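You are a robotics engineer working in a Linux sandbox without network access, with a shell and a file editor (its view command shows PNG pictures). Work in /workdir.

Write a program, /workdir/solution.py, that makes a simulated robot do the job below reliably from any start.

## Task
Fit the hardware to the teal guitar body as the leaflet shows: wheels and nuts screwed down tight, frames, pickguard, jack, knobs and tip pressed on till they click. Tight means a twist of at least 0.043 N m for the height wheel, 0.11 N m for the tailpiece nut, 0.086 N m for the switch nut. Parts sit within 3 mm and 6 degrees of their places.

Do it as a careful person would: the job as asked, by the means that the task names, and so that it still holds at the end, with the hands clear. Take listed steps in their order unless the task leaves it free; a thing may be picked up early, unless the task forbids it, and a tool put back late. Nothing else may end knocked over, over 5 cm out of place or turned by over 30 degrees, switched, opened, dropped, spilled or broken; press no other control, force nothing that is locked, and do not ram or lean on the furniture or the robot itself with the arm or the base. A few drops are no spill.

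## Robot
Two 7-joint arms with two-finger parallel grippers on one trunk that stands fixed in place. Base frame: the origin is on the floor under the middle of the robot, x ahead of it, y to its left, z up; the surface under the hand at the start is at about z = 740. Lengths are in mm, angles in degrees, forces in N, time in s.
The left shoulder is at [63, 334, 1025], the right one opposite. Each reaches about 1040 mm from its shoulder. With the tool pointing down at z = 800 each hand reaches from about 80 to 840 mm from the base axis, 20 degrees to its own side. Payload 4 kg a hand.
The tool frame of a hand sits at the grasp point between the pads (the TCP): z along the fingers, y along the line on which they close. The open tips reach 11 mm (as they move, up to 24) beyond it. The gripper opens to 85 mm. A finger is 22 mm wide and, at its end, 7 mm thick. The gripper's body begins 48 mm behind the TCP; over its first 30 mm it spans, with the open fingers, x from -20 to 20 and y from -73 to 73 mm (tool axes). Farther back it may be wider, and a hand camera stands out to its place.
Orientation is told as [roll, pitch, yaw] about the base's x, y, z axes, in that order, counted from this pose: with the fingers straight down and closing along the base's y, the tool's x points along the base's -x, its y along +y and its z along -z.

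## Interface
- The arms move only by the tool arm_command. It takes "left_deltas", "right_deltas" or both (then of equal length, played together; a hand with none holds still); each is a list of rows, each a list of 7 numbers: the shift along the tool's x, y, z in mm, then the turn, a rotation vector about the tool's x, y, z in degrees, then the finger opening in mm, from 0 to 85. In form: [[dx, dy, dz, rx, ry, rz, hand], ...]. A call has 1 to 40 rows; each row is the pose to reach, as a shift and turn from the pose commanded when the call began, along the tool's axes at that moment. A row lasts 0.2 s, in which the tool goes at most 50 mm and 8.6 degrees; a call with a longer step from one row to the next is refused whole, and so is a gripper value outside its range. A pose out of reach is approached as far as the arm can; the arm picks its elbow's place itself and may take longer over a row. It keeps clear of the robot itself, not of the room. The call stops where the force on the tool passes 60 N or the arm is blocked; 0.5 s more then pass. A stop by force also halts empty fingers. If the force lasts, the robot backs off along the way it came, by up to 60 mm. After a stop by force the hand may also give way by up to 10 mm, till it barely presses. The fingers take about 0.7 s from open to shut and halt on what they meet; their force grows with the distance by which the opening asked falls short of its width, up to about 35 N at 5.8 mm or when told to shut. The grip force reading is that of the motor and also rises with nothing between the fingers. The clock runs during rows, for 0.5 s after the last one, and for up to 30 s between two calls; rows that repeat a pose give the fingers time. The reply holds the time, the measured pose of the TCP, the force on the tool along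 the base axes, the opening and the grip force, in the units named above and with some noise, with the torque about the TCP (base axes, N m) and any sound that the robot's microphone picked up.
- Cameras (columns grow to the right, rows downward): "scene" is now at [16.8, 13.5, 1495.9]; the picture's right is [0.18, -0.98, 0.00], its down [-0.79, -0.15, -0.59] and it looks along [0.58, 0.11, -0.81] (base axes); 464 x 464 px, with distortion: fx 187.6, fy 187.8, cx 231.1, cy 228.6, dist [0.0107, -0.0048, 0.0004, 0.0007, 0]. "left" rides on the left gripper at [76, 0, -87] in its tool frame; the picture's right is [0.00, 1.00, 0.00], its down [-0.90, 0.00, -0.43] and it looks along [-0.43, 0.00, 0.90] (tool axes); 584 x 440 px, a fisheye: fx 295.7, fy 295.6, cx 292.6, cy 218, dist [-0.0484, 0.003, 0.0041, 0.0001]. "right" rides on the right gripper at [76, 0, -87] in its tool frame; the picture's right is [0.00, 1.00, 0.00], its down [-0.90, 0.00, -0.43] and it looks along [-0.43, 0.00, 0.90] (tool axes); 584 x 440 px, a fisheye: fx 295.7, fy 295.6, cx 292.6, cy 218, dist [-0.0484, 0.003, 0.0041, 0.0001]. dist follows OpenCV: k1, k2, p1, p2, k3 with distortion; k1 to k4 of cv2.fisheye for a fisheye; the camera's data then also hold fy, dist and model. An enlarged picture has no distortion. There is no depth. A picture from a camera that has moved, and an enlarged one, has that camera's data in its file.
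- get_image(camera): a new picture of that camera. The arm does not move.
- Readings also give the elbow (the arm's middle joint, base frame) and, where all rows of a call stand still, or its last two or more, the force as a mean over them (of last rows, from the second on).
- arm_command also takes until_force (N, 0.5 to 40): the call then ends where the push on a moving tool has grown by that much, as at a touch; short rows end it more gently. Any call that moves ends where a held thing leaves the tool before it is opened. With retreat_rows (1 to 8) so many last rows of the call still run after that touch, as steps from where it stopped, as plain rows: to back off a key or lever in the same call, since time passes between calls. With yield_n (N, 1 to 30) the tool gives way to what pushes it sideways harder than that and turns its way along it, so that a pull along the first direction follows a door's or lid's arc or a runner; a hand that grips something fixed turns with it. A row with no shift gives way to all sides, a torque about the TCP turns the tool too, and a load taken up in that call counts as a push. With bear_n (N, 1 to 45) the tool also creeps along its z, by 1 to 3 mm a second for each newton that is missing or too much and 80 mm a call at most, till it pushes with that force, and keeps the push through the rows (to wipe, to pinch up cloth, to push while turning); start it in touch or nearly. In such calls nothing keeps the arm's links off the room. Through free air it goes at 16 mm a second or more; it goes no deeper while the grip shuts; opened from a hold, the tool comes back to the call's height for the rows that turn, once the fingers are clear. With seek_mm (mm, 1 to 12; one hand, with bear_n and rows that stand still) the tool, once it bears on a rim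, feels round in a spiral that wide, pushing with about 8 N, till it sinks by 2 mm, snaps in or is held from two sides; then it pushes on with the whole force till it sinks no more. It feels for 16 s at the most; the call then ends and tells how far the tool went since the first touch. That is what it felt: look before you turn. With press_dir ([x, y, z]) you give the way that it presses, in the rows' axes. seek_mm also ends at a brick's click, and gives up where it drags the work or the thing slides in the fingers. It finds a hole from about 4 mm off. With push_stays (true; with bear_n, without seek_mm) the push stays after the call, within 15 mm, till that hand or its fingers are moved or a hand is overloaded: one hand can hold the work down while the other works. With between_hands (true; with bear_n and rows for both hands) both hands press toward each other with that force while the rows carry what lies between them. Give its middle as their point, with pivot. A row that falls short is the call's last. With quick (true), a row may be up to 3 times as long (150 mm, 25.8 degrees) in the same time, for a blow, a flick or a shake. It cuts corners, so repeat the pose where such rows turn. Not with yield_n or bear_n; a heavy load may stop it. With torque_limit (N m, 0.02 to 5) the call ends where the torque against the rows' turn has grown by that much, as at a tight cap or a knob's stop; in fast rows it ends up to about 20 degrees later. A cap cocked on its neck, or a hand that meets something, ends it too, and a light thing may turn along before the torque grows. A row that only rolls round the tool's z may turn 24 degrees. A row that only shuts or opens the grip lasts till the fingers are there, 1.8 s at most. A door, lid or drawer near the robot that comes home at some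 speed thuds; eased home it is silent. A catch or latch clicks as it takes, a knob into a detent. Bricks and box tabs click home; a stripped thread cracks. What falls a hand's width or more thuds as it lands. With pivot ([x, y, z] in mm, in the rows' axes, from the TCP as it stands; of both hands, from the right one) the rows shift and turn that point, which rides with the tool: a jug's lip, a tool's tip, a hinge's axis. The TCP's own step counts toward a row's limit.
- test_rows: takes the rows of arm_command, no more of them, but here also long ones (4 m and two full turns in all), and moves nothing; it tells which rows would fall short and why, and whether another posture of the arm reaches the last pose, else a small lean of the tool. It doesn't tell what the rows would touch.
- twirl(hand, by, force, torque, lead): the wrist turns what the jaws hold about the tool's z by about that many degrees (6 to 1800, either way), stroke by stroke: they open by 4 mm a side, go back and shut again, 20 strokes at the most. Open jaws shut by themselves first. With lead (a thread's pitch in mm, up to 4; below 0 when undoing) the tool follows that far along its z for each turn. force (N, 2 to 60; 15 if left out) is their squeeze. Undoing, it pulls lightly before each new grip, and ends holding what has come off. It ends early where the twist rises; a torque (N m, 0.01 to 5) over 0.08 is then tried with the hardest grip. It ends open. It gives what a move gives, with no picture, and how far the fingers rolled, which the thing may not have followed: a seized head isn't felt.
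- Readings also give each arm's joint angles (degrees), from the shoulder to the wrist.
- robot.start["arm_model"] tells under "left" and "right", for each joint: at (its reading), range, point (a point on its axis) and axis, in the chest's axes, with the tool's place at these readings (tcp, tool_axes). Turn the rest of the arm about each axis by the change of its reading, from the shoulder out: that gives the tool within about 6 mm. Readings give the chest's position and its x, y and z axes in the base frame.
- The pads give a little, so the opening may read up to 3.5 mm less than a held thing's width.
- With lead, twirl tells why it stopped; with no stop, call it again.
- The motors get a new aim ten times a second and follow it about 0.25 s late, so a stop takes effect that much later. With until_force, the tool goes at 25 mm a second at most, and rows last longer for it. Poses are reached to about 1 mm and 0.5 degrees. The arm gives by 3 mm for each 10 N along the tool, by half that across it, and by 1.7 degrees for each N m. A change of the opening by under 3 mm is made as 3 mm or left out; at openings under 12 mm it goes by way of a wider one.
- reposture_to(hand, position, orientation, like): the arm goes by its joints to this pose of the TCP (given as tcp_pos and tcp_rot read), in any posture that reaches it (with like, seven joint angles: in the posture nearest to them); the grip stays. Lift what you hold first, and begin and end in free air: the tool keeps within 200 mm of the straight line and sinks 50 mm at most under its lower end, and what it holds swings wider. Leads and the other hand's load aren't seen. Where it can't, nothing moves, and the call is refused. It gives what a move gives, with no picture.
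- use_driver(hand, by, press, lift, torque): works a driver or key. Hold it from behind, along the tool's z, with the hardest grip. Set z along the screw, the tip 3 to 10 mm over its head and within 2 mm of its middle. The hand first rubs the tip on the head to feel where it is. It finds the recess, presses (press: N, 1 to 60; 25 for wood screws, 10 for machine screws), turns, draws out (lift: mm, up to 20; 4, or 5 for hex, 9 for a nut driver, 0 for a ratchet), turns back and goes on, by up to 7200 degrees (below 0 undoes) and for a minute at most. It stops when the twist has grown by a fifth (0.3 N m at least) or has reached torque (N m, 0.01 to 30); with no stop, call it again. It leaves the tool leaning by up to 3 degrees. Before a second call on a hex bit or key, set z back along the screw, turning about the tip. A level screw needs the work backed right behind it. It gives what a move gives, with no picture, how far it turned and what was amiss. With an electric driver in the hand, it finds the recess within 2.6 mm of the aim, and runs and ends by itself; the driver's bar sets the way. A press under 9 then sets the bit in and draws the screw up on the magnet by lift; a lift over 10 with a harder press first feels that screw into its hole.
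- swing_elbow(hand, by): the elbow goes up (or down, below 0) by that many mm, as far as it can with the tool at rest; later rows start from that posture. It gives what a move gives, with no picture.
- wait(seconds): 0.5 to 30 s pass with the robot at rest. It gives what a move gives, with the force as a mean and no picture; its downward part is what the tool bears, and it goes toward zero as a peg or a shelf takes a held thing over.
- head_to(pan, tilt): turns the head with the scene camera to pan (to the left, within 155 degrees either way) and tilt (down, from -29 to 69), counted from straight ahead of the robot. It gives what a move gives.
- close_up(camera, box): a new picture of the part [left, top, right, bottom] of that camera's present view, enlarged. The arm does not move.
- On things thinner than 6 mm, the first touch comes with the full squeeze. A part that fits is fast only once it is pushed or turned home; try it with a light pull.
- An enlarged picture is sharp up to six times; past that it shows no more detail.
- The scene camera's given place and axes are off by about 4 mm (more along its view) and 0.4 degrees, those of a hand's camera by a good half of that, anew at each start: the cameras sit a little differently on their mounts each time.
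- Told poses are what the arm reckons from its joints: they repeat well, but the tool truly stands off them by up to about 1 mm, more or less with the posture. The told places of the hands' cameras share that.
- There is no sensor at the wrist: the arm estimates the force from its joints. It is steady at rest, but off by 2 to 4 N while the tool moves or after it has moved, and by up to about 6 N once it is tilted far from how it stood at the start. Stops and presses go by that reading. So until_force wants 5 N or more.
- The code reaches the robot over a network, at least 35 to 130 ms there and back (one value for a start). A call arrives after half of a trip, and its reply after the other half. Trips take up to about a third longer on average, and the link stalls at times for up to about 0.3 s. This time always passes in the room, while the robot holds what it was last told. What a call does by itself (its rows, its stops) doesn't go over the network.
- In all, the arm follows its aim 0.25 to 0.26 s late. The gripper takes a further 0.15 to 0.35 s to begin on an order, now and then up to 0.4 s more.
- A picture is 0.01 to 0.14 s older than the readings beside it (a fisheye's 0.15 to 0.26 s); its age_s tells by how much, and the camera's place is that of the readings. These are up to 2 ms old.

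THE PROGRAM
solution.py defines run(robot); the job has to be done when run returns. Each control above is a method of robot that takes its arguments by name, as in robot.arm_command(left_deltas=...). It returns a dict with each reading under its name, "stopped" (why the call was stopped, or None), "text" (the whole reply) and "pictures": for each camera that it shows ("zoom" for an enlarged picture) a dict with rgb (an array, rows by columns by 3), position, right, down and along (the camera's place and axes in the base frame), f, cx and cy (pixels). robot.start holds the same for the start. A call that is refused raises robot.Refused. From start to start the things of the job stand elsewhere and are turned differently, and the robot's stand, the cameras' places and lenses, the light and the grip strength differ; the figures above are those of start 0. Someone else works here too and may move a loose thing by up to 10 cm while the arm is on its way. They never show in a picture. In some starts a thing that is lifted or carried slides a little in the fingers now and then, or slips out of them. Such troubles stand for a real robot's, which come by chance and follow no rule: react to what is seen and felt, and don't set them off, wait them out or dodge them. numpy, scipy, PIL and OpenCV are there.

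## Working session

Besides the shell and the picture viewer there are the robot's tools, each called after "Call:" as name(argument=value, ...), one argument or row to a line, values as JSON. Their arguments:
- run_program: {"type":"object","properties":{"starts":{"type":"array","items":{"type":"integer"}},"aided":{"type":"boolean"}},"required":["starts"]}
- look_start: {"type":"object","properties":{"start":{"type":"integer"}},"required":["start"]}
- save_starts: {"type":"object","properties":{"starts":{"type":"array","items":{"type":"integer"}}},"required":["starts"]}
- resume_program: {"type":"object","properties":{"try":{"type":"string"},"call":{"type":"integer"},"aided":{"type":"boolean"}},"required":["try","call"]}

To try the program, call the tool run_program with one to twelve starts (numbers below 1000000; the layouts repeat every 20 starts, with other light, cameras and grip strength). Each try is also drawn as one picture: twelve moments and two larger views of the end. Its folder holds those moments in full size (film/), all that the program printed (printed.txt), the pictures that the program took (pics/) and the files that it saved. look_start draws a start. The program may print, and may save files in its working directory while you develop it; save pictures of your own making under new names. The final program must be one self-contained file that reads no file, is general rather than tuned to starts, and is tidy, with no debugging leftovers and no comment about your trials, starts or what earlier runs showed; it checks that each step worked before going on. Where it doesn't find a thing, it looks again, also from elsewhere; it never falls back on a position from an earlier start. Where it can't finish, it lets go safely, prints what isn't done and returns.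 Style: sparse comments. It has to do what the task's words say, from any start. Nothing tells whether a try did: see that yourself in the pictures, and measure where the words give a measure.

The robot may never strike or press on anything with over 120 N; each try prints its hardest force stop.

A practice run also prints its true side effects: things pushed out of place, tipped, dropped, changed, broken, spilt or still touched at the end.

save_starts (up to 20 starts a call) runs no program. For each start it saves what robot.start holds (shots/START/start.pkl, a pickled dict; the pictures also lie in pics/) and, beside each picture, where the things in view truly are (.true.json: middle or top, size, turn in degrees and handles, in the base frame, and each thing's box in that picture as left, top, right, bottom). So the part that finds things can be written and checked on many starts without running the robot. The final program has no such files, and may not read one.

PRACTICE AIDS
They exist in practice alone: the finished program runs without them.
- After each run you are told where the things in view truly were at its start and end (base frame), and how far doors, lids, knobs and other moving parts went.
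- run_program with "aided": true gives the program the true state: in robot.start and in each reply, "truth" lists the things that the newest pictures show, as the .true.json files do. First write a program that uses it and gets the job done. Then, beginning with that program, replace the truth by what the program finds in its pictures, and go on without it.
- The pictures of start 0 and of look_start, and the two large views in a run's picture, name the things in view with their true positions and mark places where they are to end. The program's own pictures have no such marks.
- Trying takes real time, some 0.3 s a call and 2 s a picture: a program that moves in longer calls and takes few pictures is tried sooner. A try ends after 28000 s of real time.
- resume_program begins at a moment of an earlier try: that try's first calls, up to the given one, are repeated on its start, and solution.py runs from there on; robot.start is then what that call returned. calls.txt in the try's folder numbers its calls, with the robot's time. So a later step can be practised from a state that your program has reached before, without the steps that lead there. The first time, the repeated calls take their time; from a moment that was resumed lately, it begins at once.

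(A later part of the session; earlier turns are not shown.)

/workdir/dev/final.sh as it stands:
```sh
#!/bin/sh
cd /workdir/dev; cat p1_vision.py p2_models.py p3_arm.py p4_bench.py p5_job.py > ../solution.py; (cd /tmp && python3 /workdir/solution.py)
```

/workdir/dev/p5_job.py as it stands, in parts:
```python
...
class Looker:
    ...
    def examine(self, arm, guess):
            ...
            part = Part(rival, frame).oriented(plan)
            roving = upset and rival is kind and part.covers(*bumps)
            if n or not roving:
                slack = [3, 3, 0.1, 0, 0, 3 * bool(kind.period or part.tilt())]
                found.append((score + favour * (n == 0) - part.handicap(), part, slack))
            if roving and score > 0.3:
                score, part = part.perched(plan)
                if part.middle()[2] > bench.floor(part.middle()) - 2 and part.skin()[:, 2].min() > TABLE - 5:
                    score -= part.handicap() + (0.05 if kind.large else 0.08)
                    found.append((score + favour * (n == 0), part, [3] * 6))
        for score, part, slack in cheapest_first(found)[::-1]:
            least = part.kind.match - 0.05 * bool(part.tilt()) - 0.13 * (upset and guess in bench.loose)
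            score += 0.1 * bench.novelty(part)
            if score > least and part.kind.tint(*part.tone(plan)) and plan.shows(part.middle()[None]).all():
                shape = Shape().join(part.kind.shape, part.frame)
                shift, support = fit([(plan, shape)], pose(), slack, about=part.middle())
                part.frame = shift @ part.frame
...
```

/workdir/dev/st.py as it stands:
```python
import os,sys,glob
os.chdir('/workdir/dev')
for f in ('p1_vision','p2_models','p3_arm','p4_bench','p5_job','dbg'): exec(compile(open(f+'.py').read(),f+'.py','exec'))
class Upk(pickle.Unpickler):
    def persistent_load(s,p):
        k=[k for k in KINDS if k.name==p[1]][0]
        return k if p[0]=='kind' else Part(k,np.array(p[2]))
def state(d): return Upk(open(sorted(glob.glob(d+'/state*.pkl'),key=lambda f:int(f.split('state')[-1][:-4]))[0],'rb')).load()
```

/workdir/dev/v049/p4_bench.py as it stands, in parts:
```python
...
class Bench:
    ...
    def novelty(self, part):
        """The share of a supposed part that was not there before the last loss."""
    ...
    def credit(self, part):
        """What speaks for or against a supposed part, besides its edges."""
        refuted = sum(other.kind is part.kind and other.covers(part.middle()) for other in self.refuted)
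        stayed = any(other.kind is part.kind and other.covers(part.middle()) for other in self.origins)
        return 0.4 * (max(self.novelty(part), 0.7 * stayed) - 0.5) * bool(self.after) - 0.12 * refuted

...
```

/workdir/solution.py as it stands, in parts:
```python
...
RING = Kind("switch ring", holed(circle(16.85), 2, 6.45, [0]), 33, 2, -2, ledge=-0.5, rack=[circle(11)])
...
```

```bash
cd /workdir && cat dev/p2_models.py
```

```text
# ---------------------------------------------------------------- the kit
# A part's frame sits at the middle of its foot, x along its length. The body's frame sits on its
# top face between the bridge posts, y toward the tail. A hand's frame has z up and the camera behind.

TABLE = 740.0
BODY_HEIGHT = 47.0
STAND_HEIGHT = 12.0
OUTLINE = np.array([
    (-114, 169), (-134, 153), (-143, 139), (-151, 117), (-154, 91), (-154, 53), (-150, 22), (-125, -57),
    (-124, -89), (-127, -155), (-125, -174), (-120, -188), (-112, -198), (-105, -200), (-69, -190),
    (-49, -190), (-42, -196), (-37, -208), (-30, -215), (28, -216), (43, -207), (63, -207), (102, -227),
    (114, -226), (126, -211), (131, -188), (127, -137), (116, -81), (116, -54), (122, -27), (148, 43),
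    (152, 74), (148, 113), (137, 139), (126, 153), (106, 168), (75, 181), (52, 185), (20, 187),
    (-54, 185), (-89, 179)], float)
GUARD_OUTLINE = np.array([(59.7, 11.7), (48.4, 25.1), (20.1, 28.1), (-36.2, 21.6), (-57.4, 10.4), (-64.2, -7),
                          (-60, -26.8), (61.7, -26.8)])
POSTS = [(-37, 0), (37, 0)]
STUDS = [(-41, 50), (41, 50)]
SHAFTS = [(-103, 9.5 + 44 * k) for k in range(4)]
CAVITIES = [(0, -50), (0, -136)]
GUARD_PINS = [(-78, -67), (-78, -142)]
JACK_HOLE = (75, 128)
SWITCH = (88, -147)
HOLLOWS = [*(oblong(69, 37, 0, at) for at in CAVITIES), oblong(56, 50, 0, (0, -193)), circle(7, JACK_HOLE)]
MAT = oblong(350, 468, 0, (0, -16))
LEAFLET_BASE = oblong(193, 420, 0, (96.5, 0))
LEAFLET_SLOPE = pose([0, 0, 8], axes=turn([0, -60, 0]))
GAPE = 12.0  # how much wider than a part the fingers open
APPROACH = 75.0  # a hand stops this far short of a part to look at it
STEEPEST = 57  # the most that a hand leans
SURE = 0.52  # the trust in a find from which on the search for it ends
DETOUR = 16.0  # the cost of having to set a part down and take it anew


def body_shape():
    shape = Shape().rim(circle(7.15, JACK_HOLE), 0)
    for spots, radius, foot, bevel, crown in (
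            (POSTS, 6, 0, 1.35, (5.5, 2)), (POSTS, 2, 2, 23.5, (1, 25)),
            (STUDS, 8, 0, 2.35, (7.5, 3)), (STUDS, 4, 3, 17.5, (3, 19)),
            (GUARD_PINS, 6, 0, 5.5, (5.6, 6)), (GUARD_PINS, 2, 6, 10, (1, 11)),
            ([SWITCH], 6, 0, 8.8, (5.1, 10)), ([SWITCH], 2, 10, 23, (1, 24)), (SHAFTS, 3, 0, 13, (2, 14))):
        for at in spots:
            shape.lathe([(radius, foot), (radius, bevel), crown], [crown], at)
    for at in CAVITIES:
        shape.rim(oblong(69.1, 37.1, 0, at), 0)
    for side in (-28, 28):
        shape.line([side, -170, 0], [side, -208, 0], 14)
    return shape.line([-25, -168, 0], [25, -168, 0], 18)


def leaflet_shape():
    sheet = Shape().rim(oblong(297, 420, 0, (148.5, 0)), 0)
    for x in (93.5, 180, 266):
        sheet.line([x, -195, 0], [x, 195, 0], 30)
    for y in (-99, 0, 99):
        sheet.line([10, y, 0], [262, y, 0], 24)
    return Shape().join(sheet, LEAFLET_SLOPE)


def tailpiece_shape():
    shape = Shape().slab(oblong(103.6, 19.8, 9.9), 0, 4.8).block(oblong(58, 17.5, 2), 4.8, 14.5)
    for x, z in itertools.product((-41, 41), (0, 4.9)):
        shape.rim(circle(4.4, (x, 0)), z)
    return shape.rim(oblong(58.6, 17.6, 2), 14)


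def bridge_shape():
    shape = Shape().slab(oblong(88, 14.6, 7.3), 0, 9.7)
    for x, z in itertools.product((-37, 37), (0, 9.9)):
        shape.rim(circle(2.5, (x, 0)), z)
    for k in range(6):
        saddle = oblong(8.2, 2.4, 0, ((k - 2.5) * 10.3, 0))
        shape.block(saddle, 9.7, 13.5).rim(saddle, 13.5)
    return shape


def pickup_shape():
    shape = Shape().slab(oblong(65.6, 35.4, 3), 0, 1.5)
    for y in (-9, 9):
        coil = oblong(68, 17.6, 8.8, (0, y))
        shape.block(coil, 1.5, 25).rim(coil, 24.9).contour([(coil, 1.5), (coil, 24.9)])
        for k in range(6):
            shape.rim(circle(2.2, ((k - 2.5) * 10.2, y)), 25.3)
    return shape


def frame_shape():
    shape = Shape()
    for z in (0.1, 7.6):
        shape.rim(oblong(89, 46.1, 2.8), z).rim(oblong(69.6, 37.3), z)
    for side in (-1, 1):
        shape.block(oblong(85, 4.2, 0, (0, side * 20.8)), 0, 7.6).block(oblong(9.6, 42, 0, (side * 39.6, 0)), 0, 7.6)
    return shape


def holed(outline, thickness, radius, holes):
    shape = Shape().slab(outline, 0, thickness)
    for x in holes:
        shape.rim(circle(radius, (x, 0)), thickness)
    return shape


def washer(radius, bore, foot, top, bevel):
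    crown = (radius - bevel, top)
    return [(radius, foot + bevel / 2), (radius, top - bevel), crown], [crown, (bore, top)]


def cap(radius, bore, shoulder, crown, rims):
    profile = [(radius - 0.5, 0), (radius, 0.5), (radius, shoulder), crown]
    return Shape().lathe(profile, [(bore, 0), *rims])


def jack_shape():
    shape = Shape().lathe([(6.8, 0), (6.8, 11)], [(6.8, 0)])
    shape.lathe([(12.3, 11), (12.3, 12.4), (11.7, 13)], [(12.3, 11), (11.7, 13)])
    return shape.lathe(*washer(8, 3.7, 13, 21.9, 0.6)).rim(circle(3.1), 21.9)


def tip_depth(opening):
    return 24.1 - 57 * (1 - np.sqrt(1 - ((opening - 12) / 114) ** 2))


def gripper_shape(opening):
    shape, tip = Shape(), -tip_depth(opening)
    for side in (-1, 1):
        pad, seam, back = (side * (opening / 2 + out) for out in (0, 1.55, 6.6))
        shape.line([-11, seam, tip + 3.3], [-11, back - side, tip + 3.3], 16)
        shape.line([-11, seam, tip + 37.2], [-11, back - side, tip + 37.2], 8)
        shape.line([-11, back, tip + 5], [-11, back, tip + 35], 16)
        shape.line([-11, seam, tip + 5], [-11, seam, tip + 35], 16)
        shape.line([10.9, pad, tip + 5], [10.9, pad, tip + 25], 12)
        shape.line([-7, pad, tip], [7, pad, tip], 10)
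        shape.block(oblong(22, 7, 0, (0, pad + side * 3.5)), tip, tip + 38)
        shape.block(oblong(16, 15, 0, (0, pad + side * 7.5)), tip + 6, tip + 38)
        shape.block(oblong(40, 30, 0, (0, pad + side * 15)), tip + 36, 50)
    return shape.block(oblong(36, 140), 52, 80)


def hand_boxes(shut, wide):
    """The room that a hand needs as it shuts: spans along x and |y|, and the lowest z."""
    tip, inner, outer = -tip_depth(shut), shut / 2, wide / 2
    return [(-11, 11, inner, outer + 7, tip), (-8, 8, inner, outer + 15, tip + 6), (-20, 20, 0, outer + 32, tip + 36),
            (-20, 20, 0, 73, 40), (-48, 48, 0, 48, 70), (-105, 0, 0, 28, 60)]


def clearance(frame, boxes, points):
    x, y, z = carry(inverse(frame), points).T
    return min(np.max([x0 - x, x - x1, y0 - abs(y), abs(y) - y1, z0 - z], 0).min(initial=99)
               for x0, x1, y0, y1, z0 in boxes)


def lowest(frame, boxes):
    return carry(frame, [(x, y, z0) for x0, x1, _, y1, z0 in boxes for x in (x0, x1) for y in (-y1, y1)])[:, 2].min()


def pinches(holds, grip, ledge, roll_cost):
    """Yields (cost, hand frame, width) for grips from above; a round thing, taken from any side, needs no roll."""
    spins, rolls = ((0, 180), range(-9, 10, 3)) if roll_cost else (range(0, 360, 15), [0])
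    for (along, yaw, width, cost), spin, pitch, roll in itertools.product(holds, spins, range(-39, 40, 3), rolls):
        droop = np.sin(np.radians([abs(pitch), abs(roll)])) @ [11, width / 2 + 7]
        tips = pose([along, 0, max(grip, ledge + droop)], yaw + spin)
        hand = tips @ pose(axes=turn([roll, 0, 0]) @ turn([0, pitch, 0])) @ pose(UP * tip_depth(width))
        yield cost + abs(pitch) + abs(roll) * roll_cost, hand, width


def nips(width):
    """Grips with the pads' corners, for a thin round thing on the ground that level fingertips would climb."""
    for spin, pitch, side in itertools.product(range(0, 360, 15), (6, 12, 20, 30), (-1, 1)):
        tips = pose(-0.5 * UP, spin) @ pose(axes=turn([0, side * pitch, 0]))
        yield (pitch - 6) / 2, tips @ pose([-8 * side, 0, tip_depth(width)]), width


def crosswise(width, *places):
    """Holds across a long part: at its middle and, at a cost, toward either end."""
    return [(0, 0, width, 0)] + [(side * along, 0, width, 20 * n / len(places))
                                 for n, along in enumerate(places, 1) for side in (1, -1)]


class Kind:
    def __init__(self, name, shape, width, height, grip, period=0, holds=(), ledge=1.0, rack=(), tilts=(),
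                 thumbs=0, boss=0, tint=None, match=0.57):
        self.name, self.shape, self.width, self.height = name, shape, width, height
        self.grip = grip  # height of the fingertips over its foot
        self.period = period  # the turn after which it looks the same, 0 if round
        self.holds = holds or [(0, 0, width, 0)]  # place along it, turn of the hand, width, cost
        self.ledge = ledge  # the fingertips' corners stay this far over the ground
        self.rack = [(*point, 0) for outline in rack for point in spread(outline, 4)]  # top of the stand it comes on
        self.stand = STAND_HEIGHT * bool(rack)
        self.tilts = (0, *tilts)  # turns about its x at which it comes to rest
        self.thumbs, self.boss = thumbs, boss  # the opening of the fingers that press it, and what rises between them
        self.tint = tint or (lambda light, red, yellow: True)
        self.match = match  # the least score of its edges in a close look
        self.skin = shape.skin()
        self.radius = max(norm(self.skin[:, :2]).max(), height / 2)
        self.grain = max(0.1, (self.radius + 12) / 260)
        self.hull = hull_of(self.skin)
        self.outline = shape.only(lambda point: not period or depth_in(self.hull, point) < 2)
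        self.large = self.radius > 15  # large enough to show its height and slant in one picture
        self.slender = np.ptp(self.skin[:, 0]) > 85 - GAPE  # too long to be held by its ends
        self.rests = [pose(z * UP) for z in dict.fromkeys((self.stand, 0))] + list(map(self.rest, tilts))

    def rest(self, tilt):
        """Its frame when it lies on the ground at a tilt, its middle over the origin."""
        frame = pose(axes=turn([tilt, 0, 0])) @ pose(-UP * self.height / 2)
        return raised(frame, -carry(frame, self.skin)[:, 2].min())

    def turns(self, spot, rest, gap):
        """Its frames at a rest on a spot, turned all round in steps that move its rim by gap."""
        period = 360 if abs(rest[2, 2]) < 0.9 else self.period or 1
        angles = wrap(np.arange(0, period, np.degrees(gap / self.radius)), period)
        return [frame @ rest for frame in swung(spot, angles)]

    @functools.cache
    def grasps(self, stand):
        """Ways to hold it when it stands upright, as (cost, hand frame, width), the cheapest first."""
        if self.height < 3 and not (stand or self.period):
            return cheapest_first(nips(self.width))
        return cheapest_first(pinches(self.holds, self.grip, self.ledge - stand, self.period and (3 if stand else 25)))

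    @functools.cache
    def rescues(self, tilt):
        """Ways to hold it when it lies toppled; by the cheap ones it can be set down at a lesser tilt."""
        rest, goal = self.rest(tilt), min(other for other in self.tilts if other >= tilt - 90)
        width, length, height = np.ptp(carry(rest, self.skin), axis=0)
        holds = crosswise(length, 10, 20) if self.slender else [(0, 0, length, DETOUR + 3), (0, 90, width, DETOUR)]
        found = [(cost, inverse(rest) @ hand, span)
                 for cost, hand, span in pinches(holds, 0.35 * height if self.slender else 2, 1, 3)]
        if self.slender:
            return cheapest_first(found)
        waist = self.skin[self.skin[:, 0] > width / 2 - 1]
        waist, boxes = np.insert(spread(hull_of(waist[:, 1:]), 1.5), 0, 0, 1), hand_boxes(width, width + GAPE)
        shifts = np.insert(grid(range(-12, 13), np.arange(-12, 16, 0.5)), 1, 0, 1)
        for spin, pitch in itertools.product((-90, 90), np.arange(tilt - goal - STEEPEST, STEEPEST + 1, 3)):
            tips = pose(UP * self.height / 2, axes=turn([pitch - tilt, 0, 0]) @ turn([0, 0, spin]))
            hand = tips @ pose(UP * tip_depth(width))
            x, _, z = (carry(inverse(tips), waist) - shifts[:, None]).T
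            cover = np.minimum(11 - abs(x), z).clip(0, 3).mean(0) / 3
            for frame, least in ((rest @ hand, 0.8), (self.rest(goal) @ hand, -1)):
                cover *= min(lowest(frame, boxes) - least, lowest(frame, boxes[2:]) - 5) + shifts @ frame[2, :3] > 0
            best = np.argmax(cover - norm(shifts) / 100)
            if cover[best] > 0.15:
                cost = max(pitch, tilt - goal - pitch) / 30 + 5 * (1 - cover[best])
                found += [(cost, pose(yaw=yaw) @ hand @ pose(shifts[best]), width)
                          for yaw in (range(0, 360, self.period or 30) if tilt == 180 else [0])]
        return cheapest_first(found)


class Site:
    """Where a part goes. Its foot passes the height entry, slides on to caught and ends at seat."""

    def __init__(self, kind, at, entry, caught, seat, yaw=0, clicks=False, pitch=0.0, twist=0.0, squeeze=0.0):
        self.kind, self.at, self.yaw = kind, at, yaw
        self.entry, self.caught, self.seat = entry, caught, seat
        self.clicks, self.pitch, self.twist, self.squeeze = clicks, pitch, twist, squeeze

    def frame(self, height):
        return pose([*self.at, height], self.yaw)


BODY_SKIN = np.vstack([at_height(spread(OUTLINE, 8), 0), body_shape().skin()])
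LEAFLET_SKIN = np.array([(x, y, min(10 + 1.74 * x, 268)) for x, y in spread(LEAFLET_BASE, 12)])
LEAFLET_BULK = Shape().solid(np.vstack([LEAFLET_SKIN, at_height(LEAFLET_BASE, 0)]) * 1.07 - [7, 0, 0])


def chrome(light, red, yellow):
    return yellow < 0.55


def gold(light, red, yellow):
    return yellow > 0.55


def amber(light, red, yellow):
    return red > 0.52 and yellow > 0.6


TAILPIECE = Kind("tailpiece", tailpiece_shape(), 20, 16, 1.5, period=180, tilts=(90, 180), match=0.53,
                 holds=crosswise(20, 16, 40))
BRIDGE = Kind("bridge", bridge_shape(), 15, 14, 2, period=180, tilts=(90, 146), holds=crosswise(15, 20, 35))
PICKUP = Kind("pickup", pickup_shape(), 36, 25.5, 15, period=180, tilts=(90, 180),
              holds=[*crosswise(36, 10, 20), (0, 90, 68, 6)])
FRAME = Kind("pickup frame", frame_shape(), 46, 8, 2, period=180, tilts=(90,), thumbs=39,
             holds=[*crosswise(46, 25, 38), (-39.7, 90, 10, 6), (39.7, 90, 10, 6)])
PLATE = Kind("control plate", holed(oblong(166.4, 32.3, 16.15), 2.2, 3.3, (-66, -22, 22, 66)), 32, 2, -2, period=180,
             ledge=-0.5, holds=crosswise(32, 22, 44, 66),
             rack=[oblong(80, 10), oblong(10, 40, 0, (-45, 0)), oblong(10, 40, 0, (45, 0))])
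GUARD = Kind("pickguard", holed(GUARD_OUTLINE, 2.8, 2.3, (-37.5, 37.5)), 54, 3, -3, period=360,
             ledge=-0.5, rack=[oblong(60, 44)], thumbs=12,
             holds=[(17, 0, 55, 0), (-20, 0, 51, 10), (32, 0, 55, 10), (-38, 0, 49, 20), (48, 0, 53, 20)])
RING = Kind("switch ring", holed(circle(16.85), 2, 6.45, [0]), 33, 2, -2, ledge=-0.5, rack=[circle(11)])
WHEEL = Kind("height wheel", Shape().lathe(*washer(8.75, 2.3, 0, 7.9, 0.35)), 17, 8, 1.5, tilts=(90,))
NUT = Kind("tailpiece nut", cap(8.85, 4.3, 10.6, (7.1, 13.2), [(7.1, 13.2)] * 2), 18, 14, 3, tilts=(90, 180),
           tint=chrome, match=0.5)
KNOB = Kind("knob", cap(9.4, 3.3, 15.8, (7.1, 18.3), [(8.9, 0)]), 19, 19, 4, tilts=(90, 180), tint=gold)
SWITCH_NUT = Kind("switch nut", Shape().lathe(*washer(9.75, 6.2, 0, 7.9, 0.35)), 19, 8, 1.5, tilts=(90,),
                  tint=chrome, match=0.54)
TIP = Kind("switch tip", cap(5.5, 2.3, 14.5, (4.05, 17.3), [(5, 0), (4.05, 17.3)]), 11, 18, 5, tilts=(90, 180),
           tint=amber)
JACK = Kind("jack", jack_shape(), 16, 22, 15, ledge=13.3, tilts=(63.5, 116, 180), thumbs=18, boss=9,
            tint=chrome, match=0.5)

STEPS = [
    Site(TAILPIECE, (0, 50), 19, 3, 3),
    *(Site(WHEEL, at, 25, 4.2, 2, pitch=0.7, twist=0.043, squeeze=4) for at in POSTS),
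    Site(BRIDGE, (0, 0), 25, 10, 10),
    *(Site(NUT, at, 19, 16.5, 8.5, pitch=1.25, twist=0.11, squeeze=8) for at in STUDS),
    Site(PICKUP, CAVITIES[0], 0, -12, -12),
    Site(PICKUP, CAVITIES[1], 0, -12, -12),
    Site(GUARD, np.mean(GUARD_PINS, 0), 11, 7.5, 6, yaw=90, clicks=True),
    *(Site(FRAME, at, 13.5, 1.6, 0, clicks=True) for at in CAVITIES),
    Site(JACK, JACK_HOLE, 0, -5, -11, clicks=True),
    Site(PLATE, np.mean(SHAFTS, 0), 15, 3, 0, yaw=90),
    *(Site(KNOB, at, 15, 4.2, 3, clicks=True) for at in SHAFTS),
    Site(RING, SWITCH, 24, 3, 0),
    Site(SWITCH_NUT, SWITCH, 24, 7.8, 2, pitch=1.0, twist=0.086, squeeze=8),
    Site(TIP, SWITCH, 24, 19.6, 15.5, clicks=True),
]
KINDS = list(dict.fromkeys(site.kind for site in STEPS))
```

```bash
cd /workdir && PYTHONPATH=/workdir/dev python3 - <<'E'
from ed import *
import os
os.chdir('/workdir/dev')
def rep(fn, old, new):
    s=open(fn).read(); assert s.count(old)==1,(fn,old,s.count(old)); open(fn,'w').write(s.replace(old,new))
rep('p4_bench.py','''        return 0.4 * (max(self.novelty(part), 0.7 * stayed) - 0.5) * bool(self.after) - 0.12 * refuted''',
'''        doubt = 0.04 if part.kind is RING else 0.12  # fingers may miss a flat ring that is really there
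        return 0.4 * (max(self.novelty(part), 0.7 * stayed) - 0.5) * bool(self.after) - doubt * refuted''')
rep('p5_job.py','(0.05 if kind.large else 0.08)','(0.05 if kind.period else 0.08)')
import glob
fs=sorted(glob.glob('p[1-5]*.py'))
for n,fn in enumerate(fs):
    s=open(fn).read().strip('\n')+'\n'
    open(fn,'w').write(s+('\n\n' if n<len(fs)-1 else ''))
E
dev/final.sh; awk 'length>120' solution.py; python3 -m pyflakes solution.py 2>&1 | head; python3 -m pycodestyle --max-line-length=120 solution.py 2>&1 | head; cat dev/p1_vision.py | head -60; cat dev/p3_arm.py
```

```text
python3.13: No module named pyflakes
python3.13: No module named pycodestyle
"""Fits the hardware to the teal guitar body, step by step as the leaflet shows."""
import functools
import itertools
import re

import cv2
import numpy as np
from scipy.spatial import ConvexHull, KDTree
from scipy.spatial.transform import Rotation

# ---------------------------------------------------------------- geometry

FLIP = np.diag([-1.0, 1.0, -1.0])
UP = np.array([0.0, 0.0, 1.0])


def turn(vector):
    return Rotation.from_rotvec(vector, degrees=True).as_matrix()


def turn_of(matrix):
    return Rotation.from_matrix(matrix[:3, :3]).as_rotvec(degrees=True)


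def pose(place=(0, 0, 0), yaw=0.0, axes=None):
    result = np.eye(4)
    result[:3, :3] = turn([0, 0, yaw]) if axes is None else axes
    result[:3, 3] = place
    return result


def inverse(frame):
    return pose(-frame[:3, :3].T @ frame[:3, 3], axes=frame[:3, :3].T)


def carry(frame, points):
    return np.asarray(points, float) @ frame[:3, :3].T + frame[:3, 3]


def raised(frame, by):
    return pose([0, 0, by]) @ frame


def swung(frame, angles):
    return [frame @ pose(yaw=angle) for angle in angles]


def yaw_of(frame):
    return np.degrees(np.arctan2(frame[1, 0] - frame[0, 1], frame[0, 0] + frame[1, 1]))


def tilt_of(frame):
    return np.degrees(np.arccos(np.clip(frame[2, 2], -1, 1)))


def attitude(yaw, lean=(0, 0)):
    """A hand's axes, its fingers leaning from the vertical toward the level vector lean (degrees)."""
    return turn([lean[1], -lean[0], 0]) @ turn([0, 0, yaw])


# ---------------------------------------------------------------- the arms

class Setback(Exception):
    """A step did not go as planned."""


def between(start, goal, step=40.0, angle=7.0):
    shift, spin = goal[:3, 3] - start[:3, 3], turn_of(inverse(start) @ goal)
    count = int(max(norm(shift) / step, norm(spin) / angle)) + 1
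    return [pose(start[:3, 3] + shift * k / count, axes=start[:3, :3] @ turn(spin * k / count))
            for k in range(1, count + 1)]


def around(points, place, radius):
    return points[norm(points[:, :2] - place[:2]) < radius]


class Arm:
    UPPER_ARM, FOREARM, WRIST = 421.0, 314.0, 310.0
    HOME_JOINTS = [-60, 18, 0, 88, 0, 74, -90]

    def __init__(self, robot, side, heard):
        self.robot, self.side, self.sign = robot, side, 1 if side == "left" else -1
        joints = robot.start["arm_model"][side]["point"]
        self.shoulder = np.add(robot.start["chest position"], [*joints[0][:2], joints[1][2]])
        self.home = pose(self.shoulder + [200, self.sign * 350, 0], self.sign * -30)
        self.opening, self.heard, self.settled = 85.0, heard, True
        self.load, self.span = None, 0.0  # the held part, placed in the hand's frame, and its width
        self.lost = None
        self.note(robot.start)
        self.track()
        self.lens = robot.start["pictures"][side]
        self.mount = inverse(self.frame) @ told_camera(self.lens)

    def note(self, reply):
        read = {key[len(self.side) + 1:]: value for key, value in reply.items() if key.startswith(self.side + "_")}
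        self.frame = pose(read["tcp_pos"], axes=Rotation.from_euler("xyz", read["tcp_rot"], degrees=True).as_matrix())
        self.width, self.joints = read["gripper_width"], read["joint angles"]
        self.force, self.moment = np.array(read["wrist_force"]), np.array(read["moment"])
        for line in reply["text"].splitlines():
            if line.startswith("heard"):
                self.heard += re.findall("snap|click|pop|crack|thud", line)
        return reply

    def track(self, goal=None):
        """Estimates the commanded pose, from which rows count and about which the hand scatters."""
        if goal is not None and goal is self.aim:
            return
        miss = None if goal is None else inverse(goal) @ self.frame
        if miss is None or norm(miss[:3, 3]) > 3 or norm(turn_of(miss)) > 1.2:
            self.aim, self.doubt = self.frame, np.ones(2)
        else:
            self.doubt += [self.doubt[1] * (norm(goal[:3, 3] - self.aim[:3, 3]) / 115) ** 2 + 0.02, 0.02]
            self.doubt /= self.doubt + 1
            self.aim = goal @ pose(self.doubt[0] * miss[:3, 3], axes=turn(self.doubt[1] * turn_of(miss)))

    def send(self, frames, opening=None, touching=False, **options):
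        openings = np.broadcast_to(self.opening if opening is None else np.clip(opening, 0, 85), len(frames))
        steps = [inverse(self.aim) @ frame for frame in frames]
        rows = np.array([[*FLIP @ step[:3, 3], *FLIP @ turn_of(step), gap] for step, gap in zip(steps, openings)])
        reply = self.note(self.robot.arm_command(**{self.side + "_deltas": rows.tolist()}, **options))
        self.opening, self.settled = openings[-1], False
        if touching or norm(self.force) > 6:
            self.aim = frames[-1]
        self.track(None if reply["stopped"] else frames[-1])
        if self.load and (self.width < 3 or "left the tool" in str(reply["stopped"])):
            self.lost, self.load = Part(self.load.kind, self.frame @ self.load.frame), None
            raise Setback(f"the {self.lost.kind.name} slipped from the fingers")
        return reply["stopped"]

    def follow(self, frames, opening=None):
        while frames:
            turned = np.cumsum(list(map(angle_between, [self.aim] + frames, frames)))
            count = min(37, np.searchsorted(turned, 160))
            stopped = self.send(between(self.aim, frames[0], 48, 8.4)[:-1] + frames[:count], opening)
            if stopped or norm(self.frame[:3, 3] - frames[count - 1][:3, 3]) > 12:
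                raise Setback(f"the {self.side} arm fell short: {stopped or 'out of reach'}")
            frames = frames[count:]

    def move(self, goal, opening=None, step=40.0):
        self.follow(between(self.aim, goal, step) + [goal], opening)

    def feel(self, goal, force, step):
        """Moves toward the goal till it touches something; tells whether it did."""
        frames = between(self.aim, goal, step)
        return any(self.send(frames[n:n + 40], until_force=force) for n in range(0, len(frames), 40))

    def fingers(self, opening):
        self.send([self.aim] * 2, opening)

    def settle(self):
        if not self.settled:
            self.note(self.robot.wait(seconds=0.5))
            self.settled = True

    def tangled(self):
        return self.joints[1] < -8 or self.joints[5] < 10 or max(abs(self.joints[2]), abs(self.joints[4])) > 110

    def untangle(self):
        self.note(self.robot.reposture_to(hand=self.side, position=self.home[:3, 3].tolist(),
                                          orientation=[0, 0, float(yaw_of(self.home))], like=self.HOME_JOINTS))
        self.track()

    def twist(self, place):
        """The torque about the upright through a place; its error holds still only while the arm does."""
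        return (self.moment + np.cross(self.frame[:3, 3] - place, self.force) / 1000)[2]

    def boxes(self, opening):
        boxes = hand_boxes(0, max(opening, self.width))
        if self.load:
            skin = self.load.skin()
            boxes.append((skin[:, 0].min(), skin[:, 0].max(), 0, abs(skin[:, 1]).max(), skin[:, 2].min()))
        return boxes

    def polar(self, frame):
        """Bearing and distance from the shoulder, height, the wrist's roll (0 to 360) and the lean."""
        out = frame[:2, 3] - self.shoulder[:2]
        bearing = bearing_of(out)
        return np.array([bearing, norm(out), frame[2, 3], (yaw_of(frame) - bearing) % 360, *lean_of(frame)])

    def outward(self, place):
        return unit(np.asarray(place[:2]) - self.shoulder[:2])

    def strain(self, frame):
        return abs(self.polar(frame)[3] - 180)

    def effort(self, frame):
        return (self.strain(frame) / 100) ** 3 + abs(self.polar(frame)[3] - self.polar(self.aim)[3]) / 120

    def stretch(self, frame):
        return norm(carry(frame, [0, 0, self.WRIST]) - self.shoulder)

    def reaches(self, frame):
        """Whether the arm gets there with its elbow up and its wrist well within its ranges."""
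        wrist = carry(frame, [0, 0, self.WRIST]) - self.shoulder
        stretch, bearing = norm(wrist), bearing_of(wrist)
        if not 265 < stretch < 722 or self.sign * bearing < -60 or self.strain(frame) > 150:
            return False
        slope = np.arcsin(wrist[2] / stretch) - np.arccos(
            (stretch ** 2 + self.FOREARM ** 2 - self.UPPER_ARM ** 2) / (2 * stretch * self.FOREARM))
        forearm, above = (np.r_[np.cos(angle) * heading(bearing), np.sin(angle)] @ frame[:3, :3]
                          for angle in (slope, slope + np.pi / 2))
        bend, roll = np.degrees([np.arccos(-forearm[2]), np.arctan2(forearm[1], -forearm[0])])
        wound = abs(roll) > 160 or abs(roll + 180 - self.polar(frame)[3]) > 180
        return 22 < bend < 113 and above[2] > -0.15 * norm(forearm[:2]) and not wound

    def works_at(self, frame):
        return all(map(self.reaches, (frame, raised(frame, APPROACH), frame @ pose(APPROACH * UP))))

    def route(self, start, goal, step):
        """An arc round the shoulder, on which the wrist does not roll through its stop."""
        first, last = self.polar(start), self.polar(goal)
        by_joint = 180 - self.sign * self.joints[6]
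        if self.strain(start) > 150:
            first[3] = by_joint + wrap(first[3] - by_joint)
        change = last - first
        length = norm([np.radians(change[0]) * max(first[1], last[1]), change[1], change[2]])
        count = int(max(length / step, np.hypot(change[0] + change[3], norm(change[4:])) / 7.8)) + 1
        return [pose([*(self.shoulder[:2] + distance * heading(bearing)), z], axes=attitude(bearing + roll, lean))
                for bearing, distance, z, roll, *lean in np.linspace(first, last, count + 1)[1:]]

    def picture(self, points=None):
        self.settle()
        if points is None:
            return self.robot.get_image(camera=self.side)["pictures"][self.side]
        return enlarge(self.robot, self.side, self.lens, self.frame @ self.mount, points)

    def look(self, middle, half, grain, zoom=True, blockers=()):
        picture = self.picture(patch(middle, half) if zoom else None)
        return Plan(picture, self.frame @ self.mount, middle, half, grain,
                    [(gripper_shape(self.width), self.frame), *blockers])

    def calibrate(self):
        """Finds how the camera sits on the hand from where it sees the open fingers."""
        fingers, sights = gripper_shape(85.3), []
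        for y in (-52, 52):
            middle = np.array([10.0, y, -10])
            picture = self.picture(carry(self.frame, patch(middle, (30, 26))))
            sights.append((Plan(picture, self.mount, middle, 36, 0.12), fingers))
        guesses = [plan.scan(fingers, [pose(z * UP)], 12, 0.5)[0][1] for plan, _ in sights for z in range(-14, 15, 2)]
        fits = [fit(sights, guess, [5, 5, 5, 0.15, 0.15, 0.15], (2.5, 1.5, 1, 0.6, 0.4, 0.3, 0.3), prior=pose())
                for guess in guesses]
        support, found = best_of((support.mean(), found) for found, support in fits)
        if support > 0.7:
            self.mount = inverse(found) @ self.mount
        return support > 0.7
```

```bash
cd /workdir && cat dev/x11.py; cat dev/mk.sh; time python3 dev/fake.py 0 2>&1 | tail -5
```

```text
# frames dropped over their own site; other layouts run the capped drop test
CAP=3300
_c2=Fitter.complete
def complete(self,site):
    global T1
    T1=time.time()
    if T1-T0>CAP: raise SystemExit
    if FR or STEPS.index(site) in (0,2,3,5,7,10,13,15,16): DROPS[0]=0; return _complete(self,site)
    return _c2(self,site)
Fitter.complete=complete
_rec=Fitter.recover
def recover(self,site):
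    if time.time()-T1>620: raise RuntimeError('too long')
    return _rec(self,site)
Fitter.recover=recover
RATE=1/11
_M2=MAIN
def ftruth(job,tag):
    job.glance(); B=job.bench.body
    print(tag,[(carry(inverse(B),t['centre']).round(1).tolist(),t['tilt'],t['yaw']) for t in NEW if t['name']=='pickup frame' and t['centre'][2]>780],file=OUT)
def MAIN(job):
    global FR,OUT
    FR=int(np.argmin([norm(np.subtract(job.robot.start['right_tcp_pos'],p)) for p in TCPS]))<12
    if not FR:
        try: _M2(job)
        except SystemExit: put_away(job)
        return
    OUT=open('res.txt','w',buffering=1); rng=np.random.default_rng(int(job.robot.start['pictures']['scene']['rgb'].sum()))
    job.survey(); b=job.bench
    for s in STEPS[:9]: job.complete(s)
    site=STEPS[9]
    while time.time()-T0<CAP-600:
        try:
            for a in job.arms:
                job.back_off(a)
                if a.lost: job.seek(a.lost,site); a.lost=None
            if b.placed: b.loose.append(Part(FRAME,b.body@b.placed.frame)); b.placed=None
            arm=next((a for a in job.arms if a.load),None)
            if not arm:
                arm,part=job.choose(site)
                if not b.on_body(part.middle()) and any(p.kind is FRAME and b.on_body(p.middle()) for p in b.loose):
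                    print('stuck, pressing',file=OUT); b.loose=[p for p in b.loose if not b.on_body(p.middle())]; b.placed=Part(FRAME,site.frame(site.caught))
                    job.travel(arm,min(swung(b.body@site.frame(85),(0,180)),key=arm.effort),39); job.heard.clear()
                    try: job.press(arm,site)
                    finally: job.back_off(arm); ftruth(job,f'pressed {job.heard}')
                    return
                job.pick(arm,part,site)
            if not b.seatings(arm,arm.load,arm.span,site): job.set_down(arm,site); continue
            off=rng.uniform([-8,-6],[8,13])*rng.choice([.3,1,1])
            spot=b.seatings(arm,arm.load,arm.span,site)[0]
            job.travel(arm,pose([*off,36])@spot@inverse(arm.load.frame)); lost=job.release(arm); b.upset.add(FRAME)
            job.back_off(arm); ftruth(job,f'drop {off.round()}'); job.seek(lost,site)
            P=[p for p in b.loose if p.kind is FRAME and b.on_body(p.middle())]
            print('   placed' if b.placed else f'   seen {[(round(p.distance(b.body@site.frame(site.entry))),round(tilt_of(p.frame)),round(min(min(b.grasp(a,p,site)[0] for a in job.arms),999))) for p in P]}',file=OUT)
            if job.ease_on(job.upright_arm(site,arm),site):
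                ftruth(job,'   eased'); b.loose=[p for p in b.loose if p not in P]; job.seek(lost,site); print('   placed',bool(b.placed),file=OUT)
        except Setback as e: print('   !!',e,file=OUT)
TCPS= [[373.0, -50.1, 1029.3], [455.2, -66.0, 1021.7], [375.9, 18.9, 1011.6], [447.6, -104.2, 1065.1], [448.3, -99.6, 1064.7], [452.9, -81.9, 1032.8], [522.4, -151.3, 1015.4], [534.5, -93.4, 1011.2], [526.6, -135.5, 1019.8], [375.6, -22.8, 1053.7], [533.1, -105.8, 1005.9], [373.2, -45.6, 1082.4], [375.5, 22.1, 1082.6], [453.4, -77.5, 1057.1], [444.1, -119.6, 1044.8], [504.0, -201.8, 1015.0], [519.3, -161.7, 999.8], [435.6, -146.2, 1063.6], [372.5, -51.5, 1037.9], [375.6, 20.6, 1030.9]]
#!/bin/sh
# mk.sh [extra python line ...] : dev build
cd /workdir/dev; cat p1_vision.py p2_models.py p3_arm.py p4_bench.py p5_job.py rec.py hook.py > ../solution.py
for l in "$@"; do printf '%s\n' "$l" >> ../solution.py; done
(cd /tmp && python3 /workdir/solution.py)
   pickguard right dist 777 cost 25 tilt 24 w 55 along 9
   jack right dist 583 cost 16 tilt 0 w 16 along 0
     lay tilt 0 moved 293 z 740
0 20 sim 911 cpu 17
real	0m17.634s
user	0m17.766s
sys	0m0.052s
```

```bash
cd /workdir && dev/final.sh && mkdir -p dev/v051 && cp dev/p[1-5]*.py dev/v051/ && cp solution.py dev/v051/solution.py && wc -l solution.py && grep -n "open(\|truth\|import time\|print(" solution.py
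```

```text
1788 solution.py
1767:                print(f"Setback: {setback}.")
1786:            print(f"Stopped: {setback}.")
1788:    print(f"Not fitted: {', '.join(left)}." if left else "All the hardware is fitted.")
```

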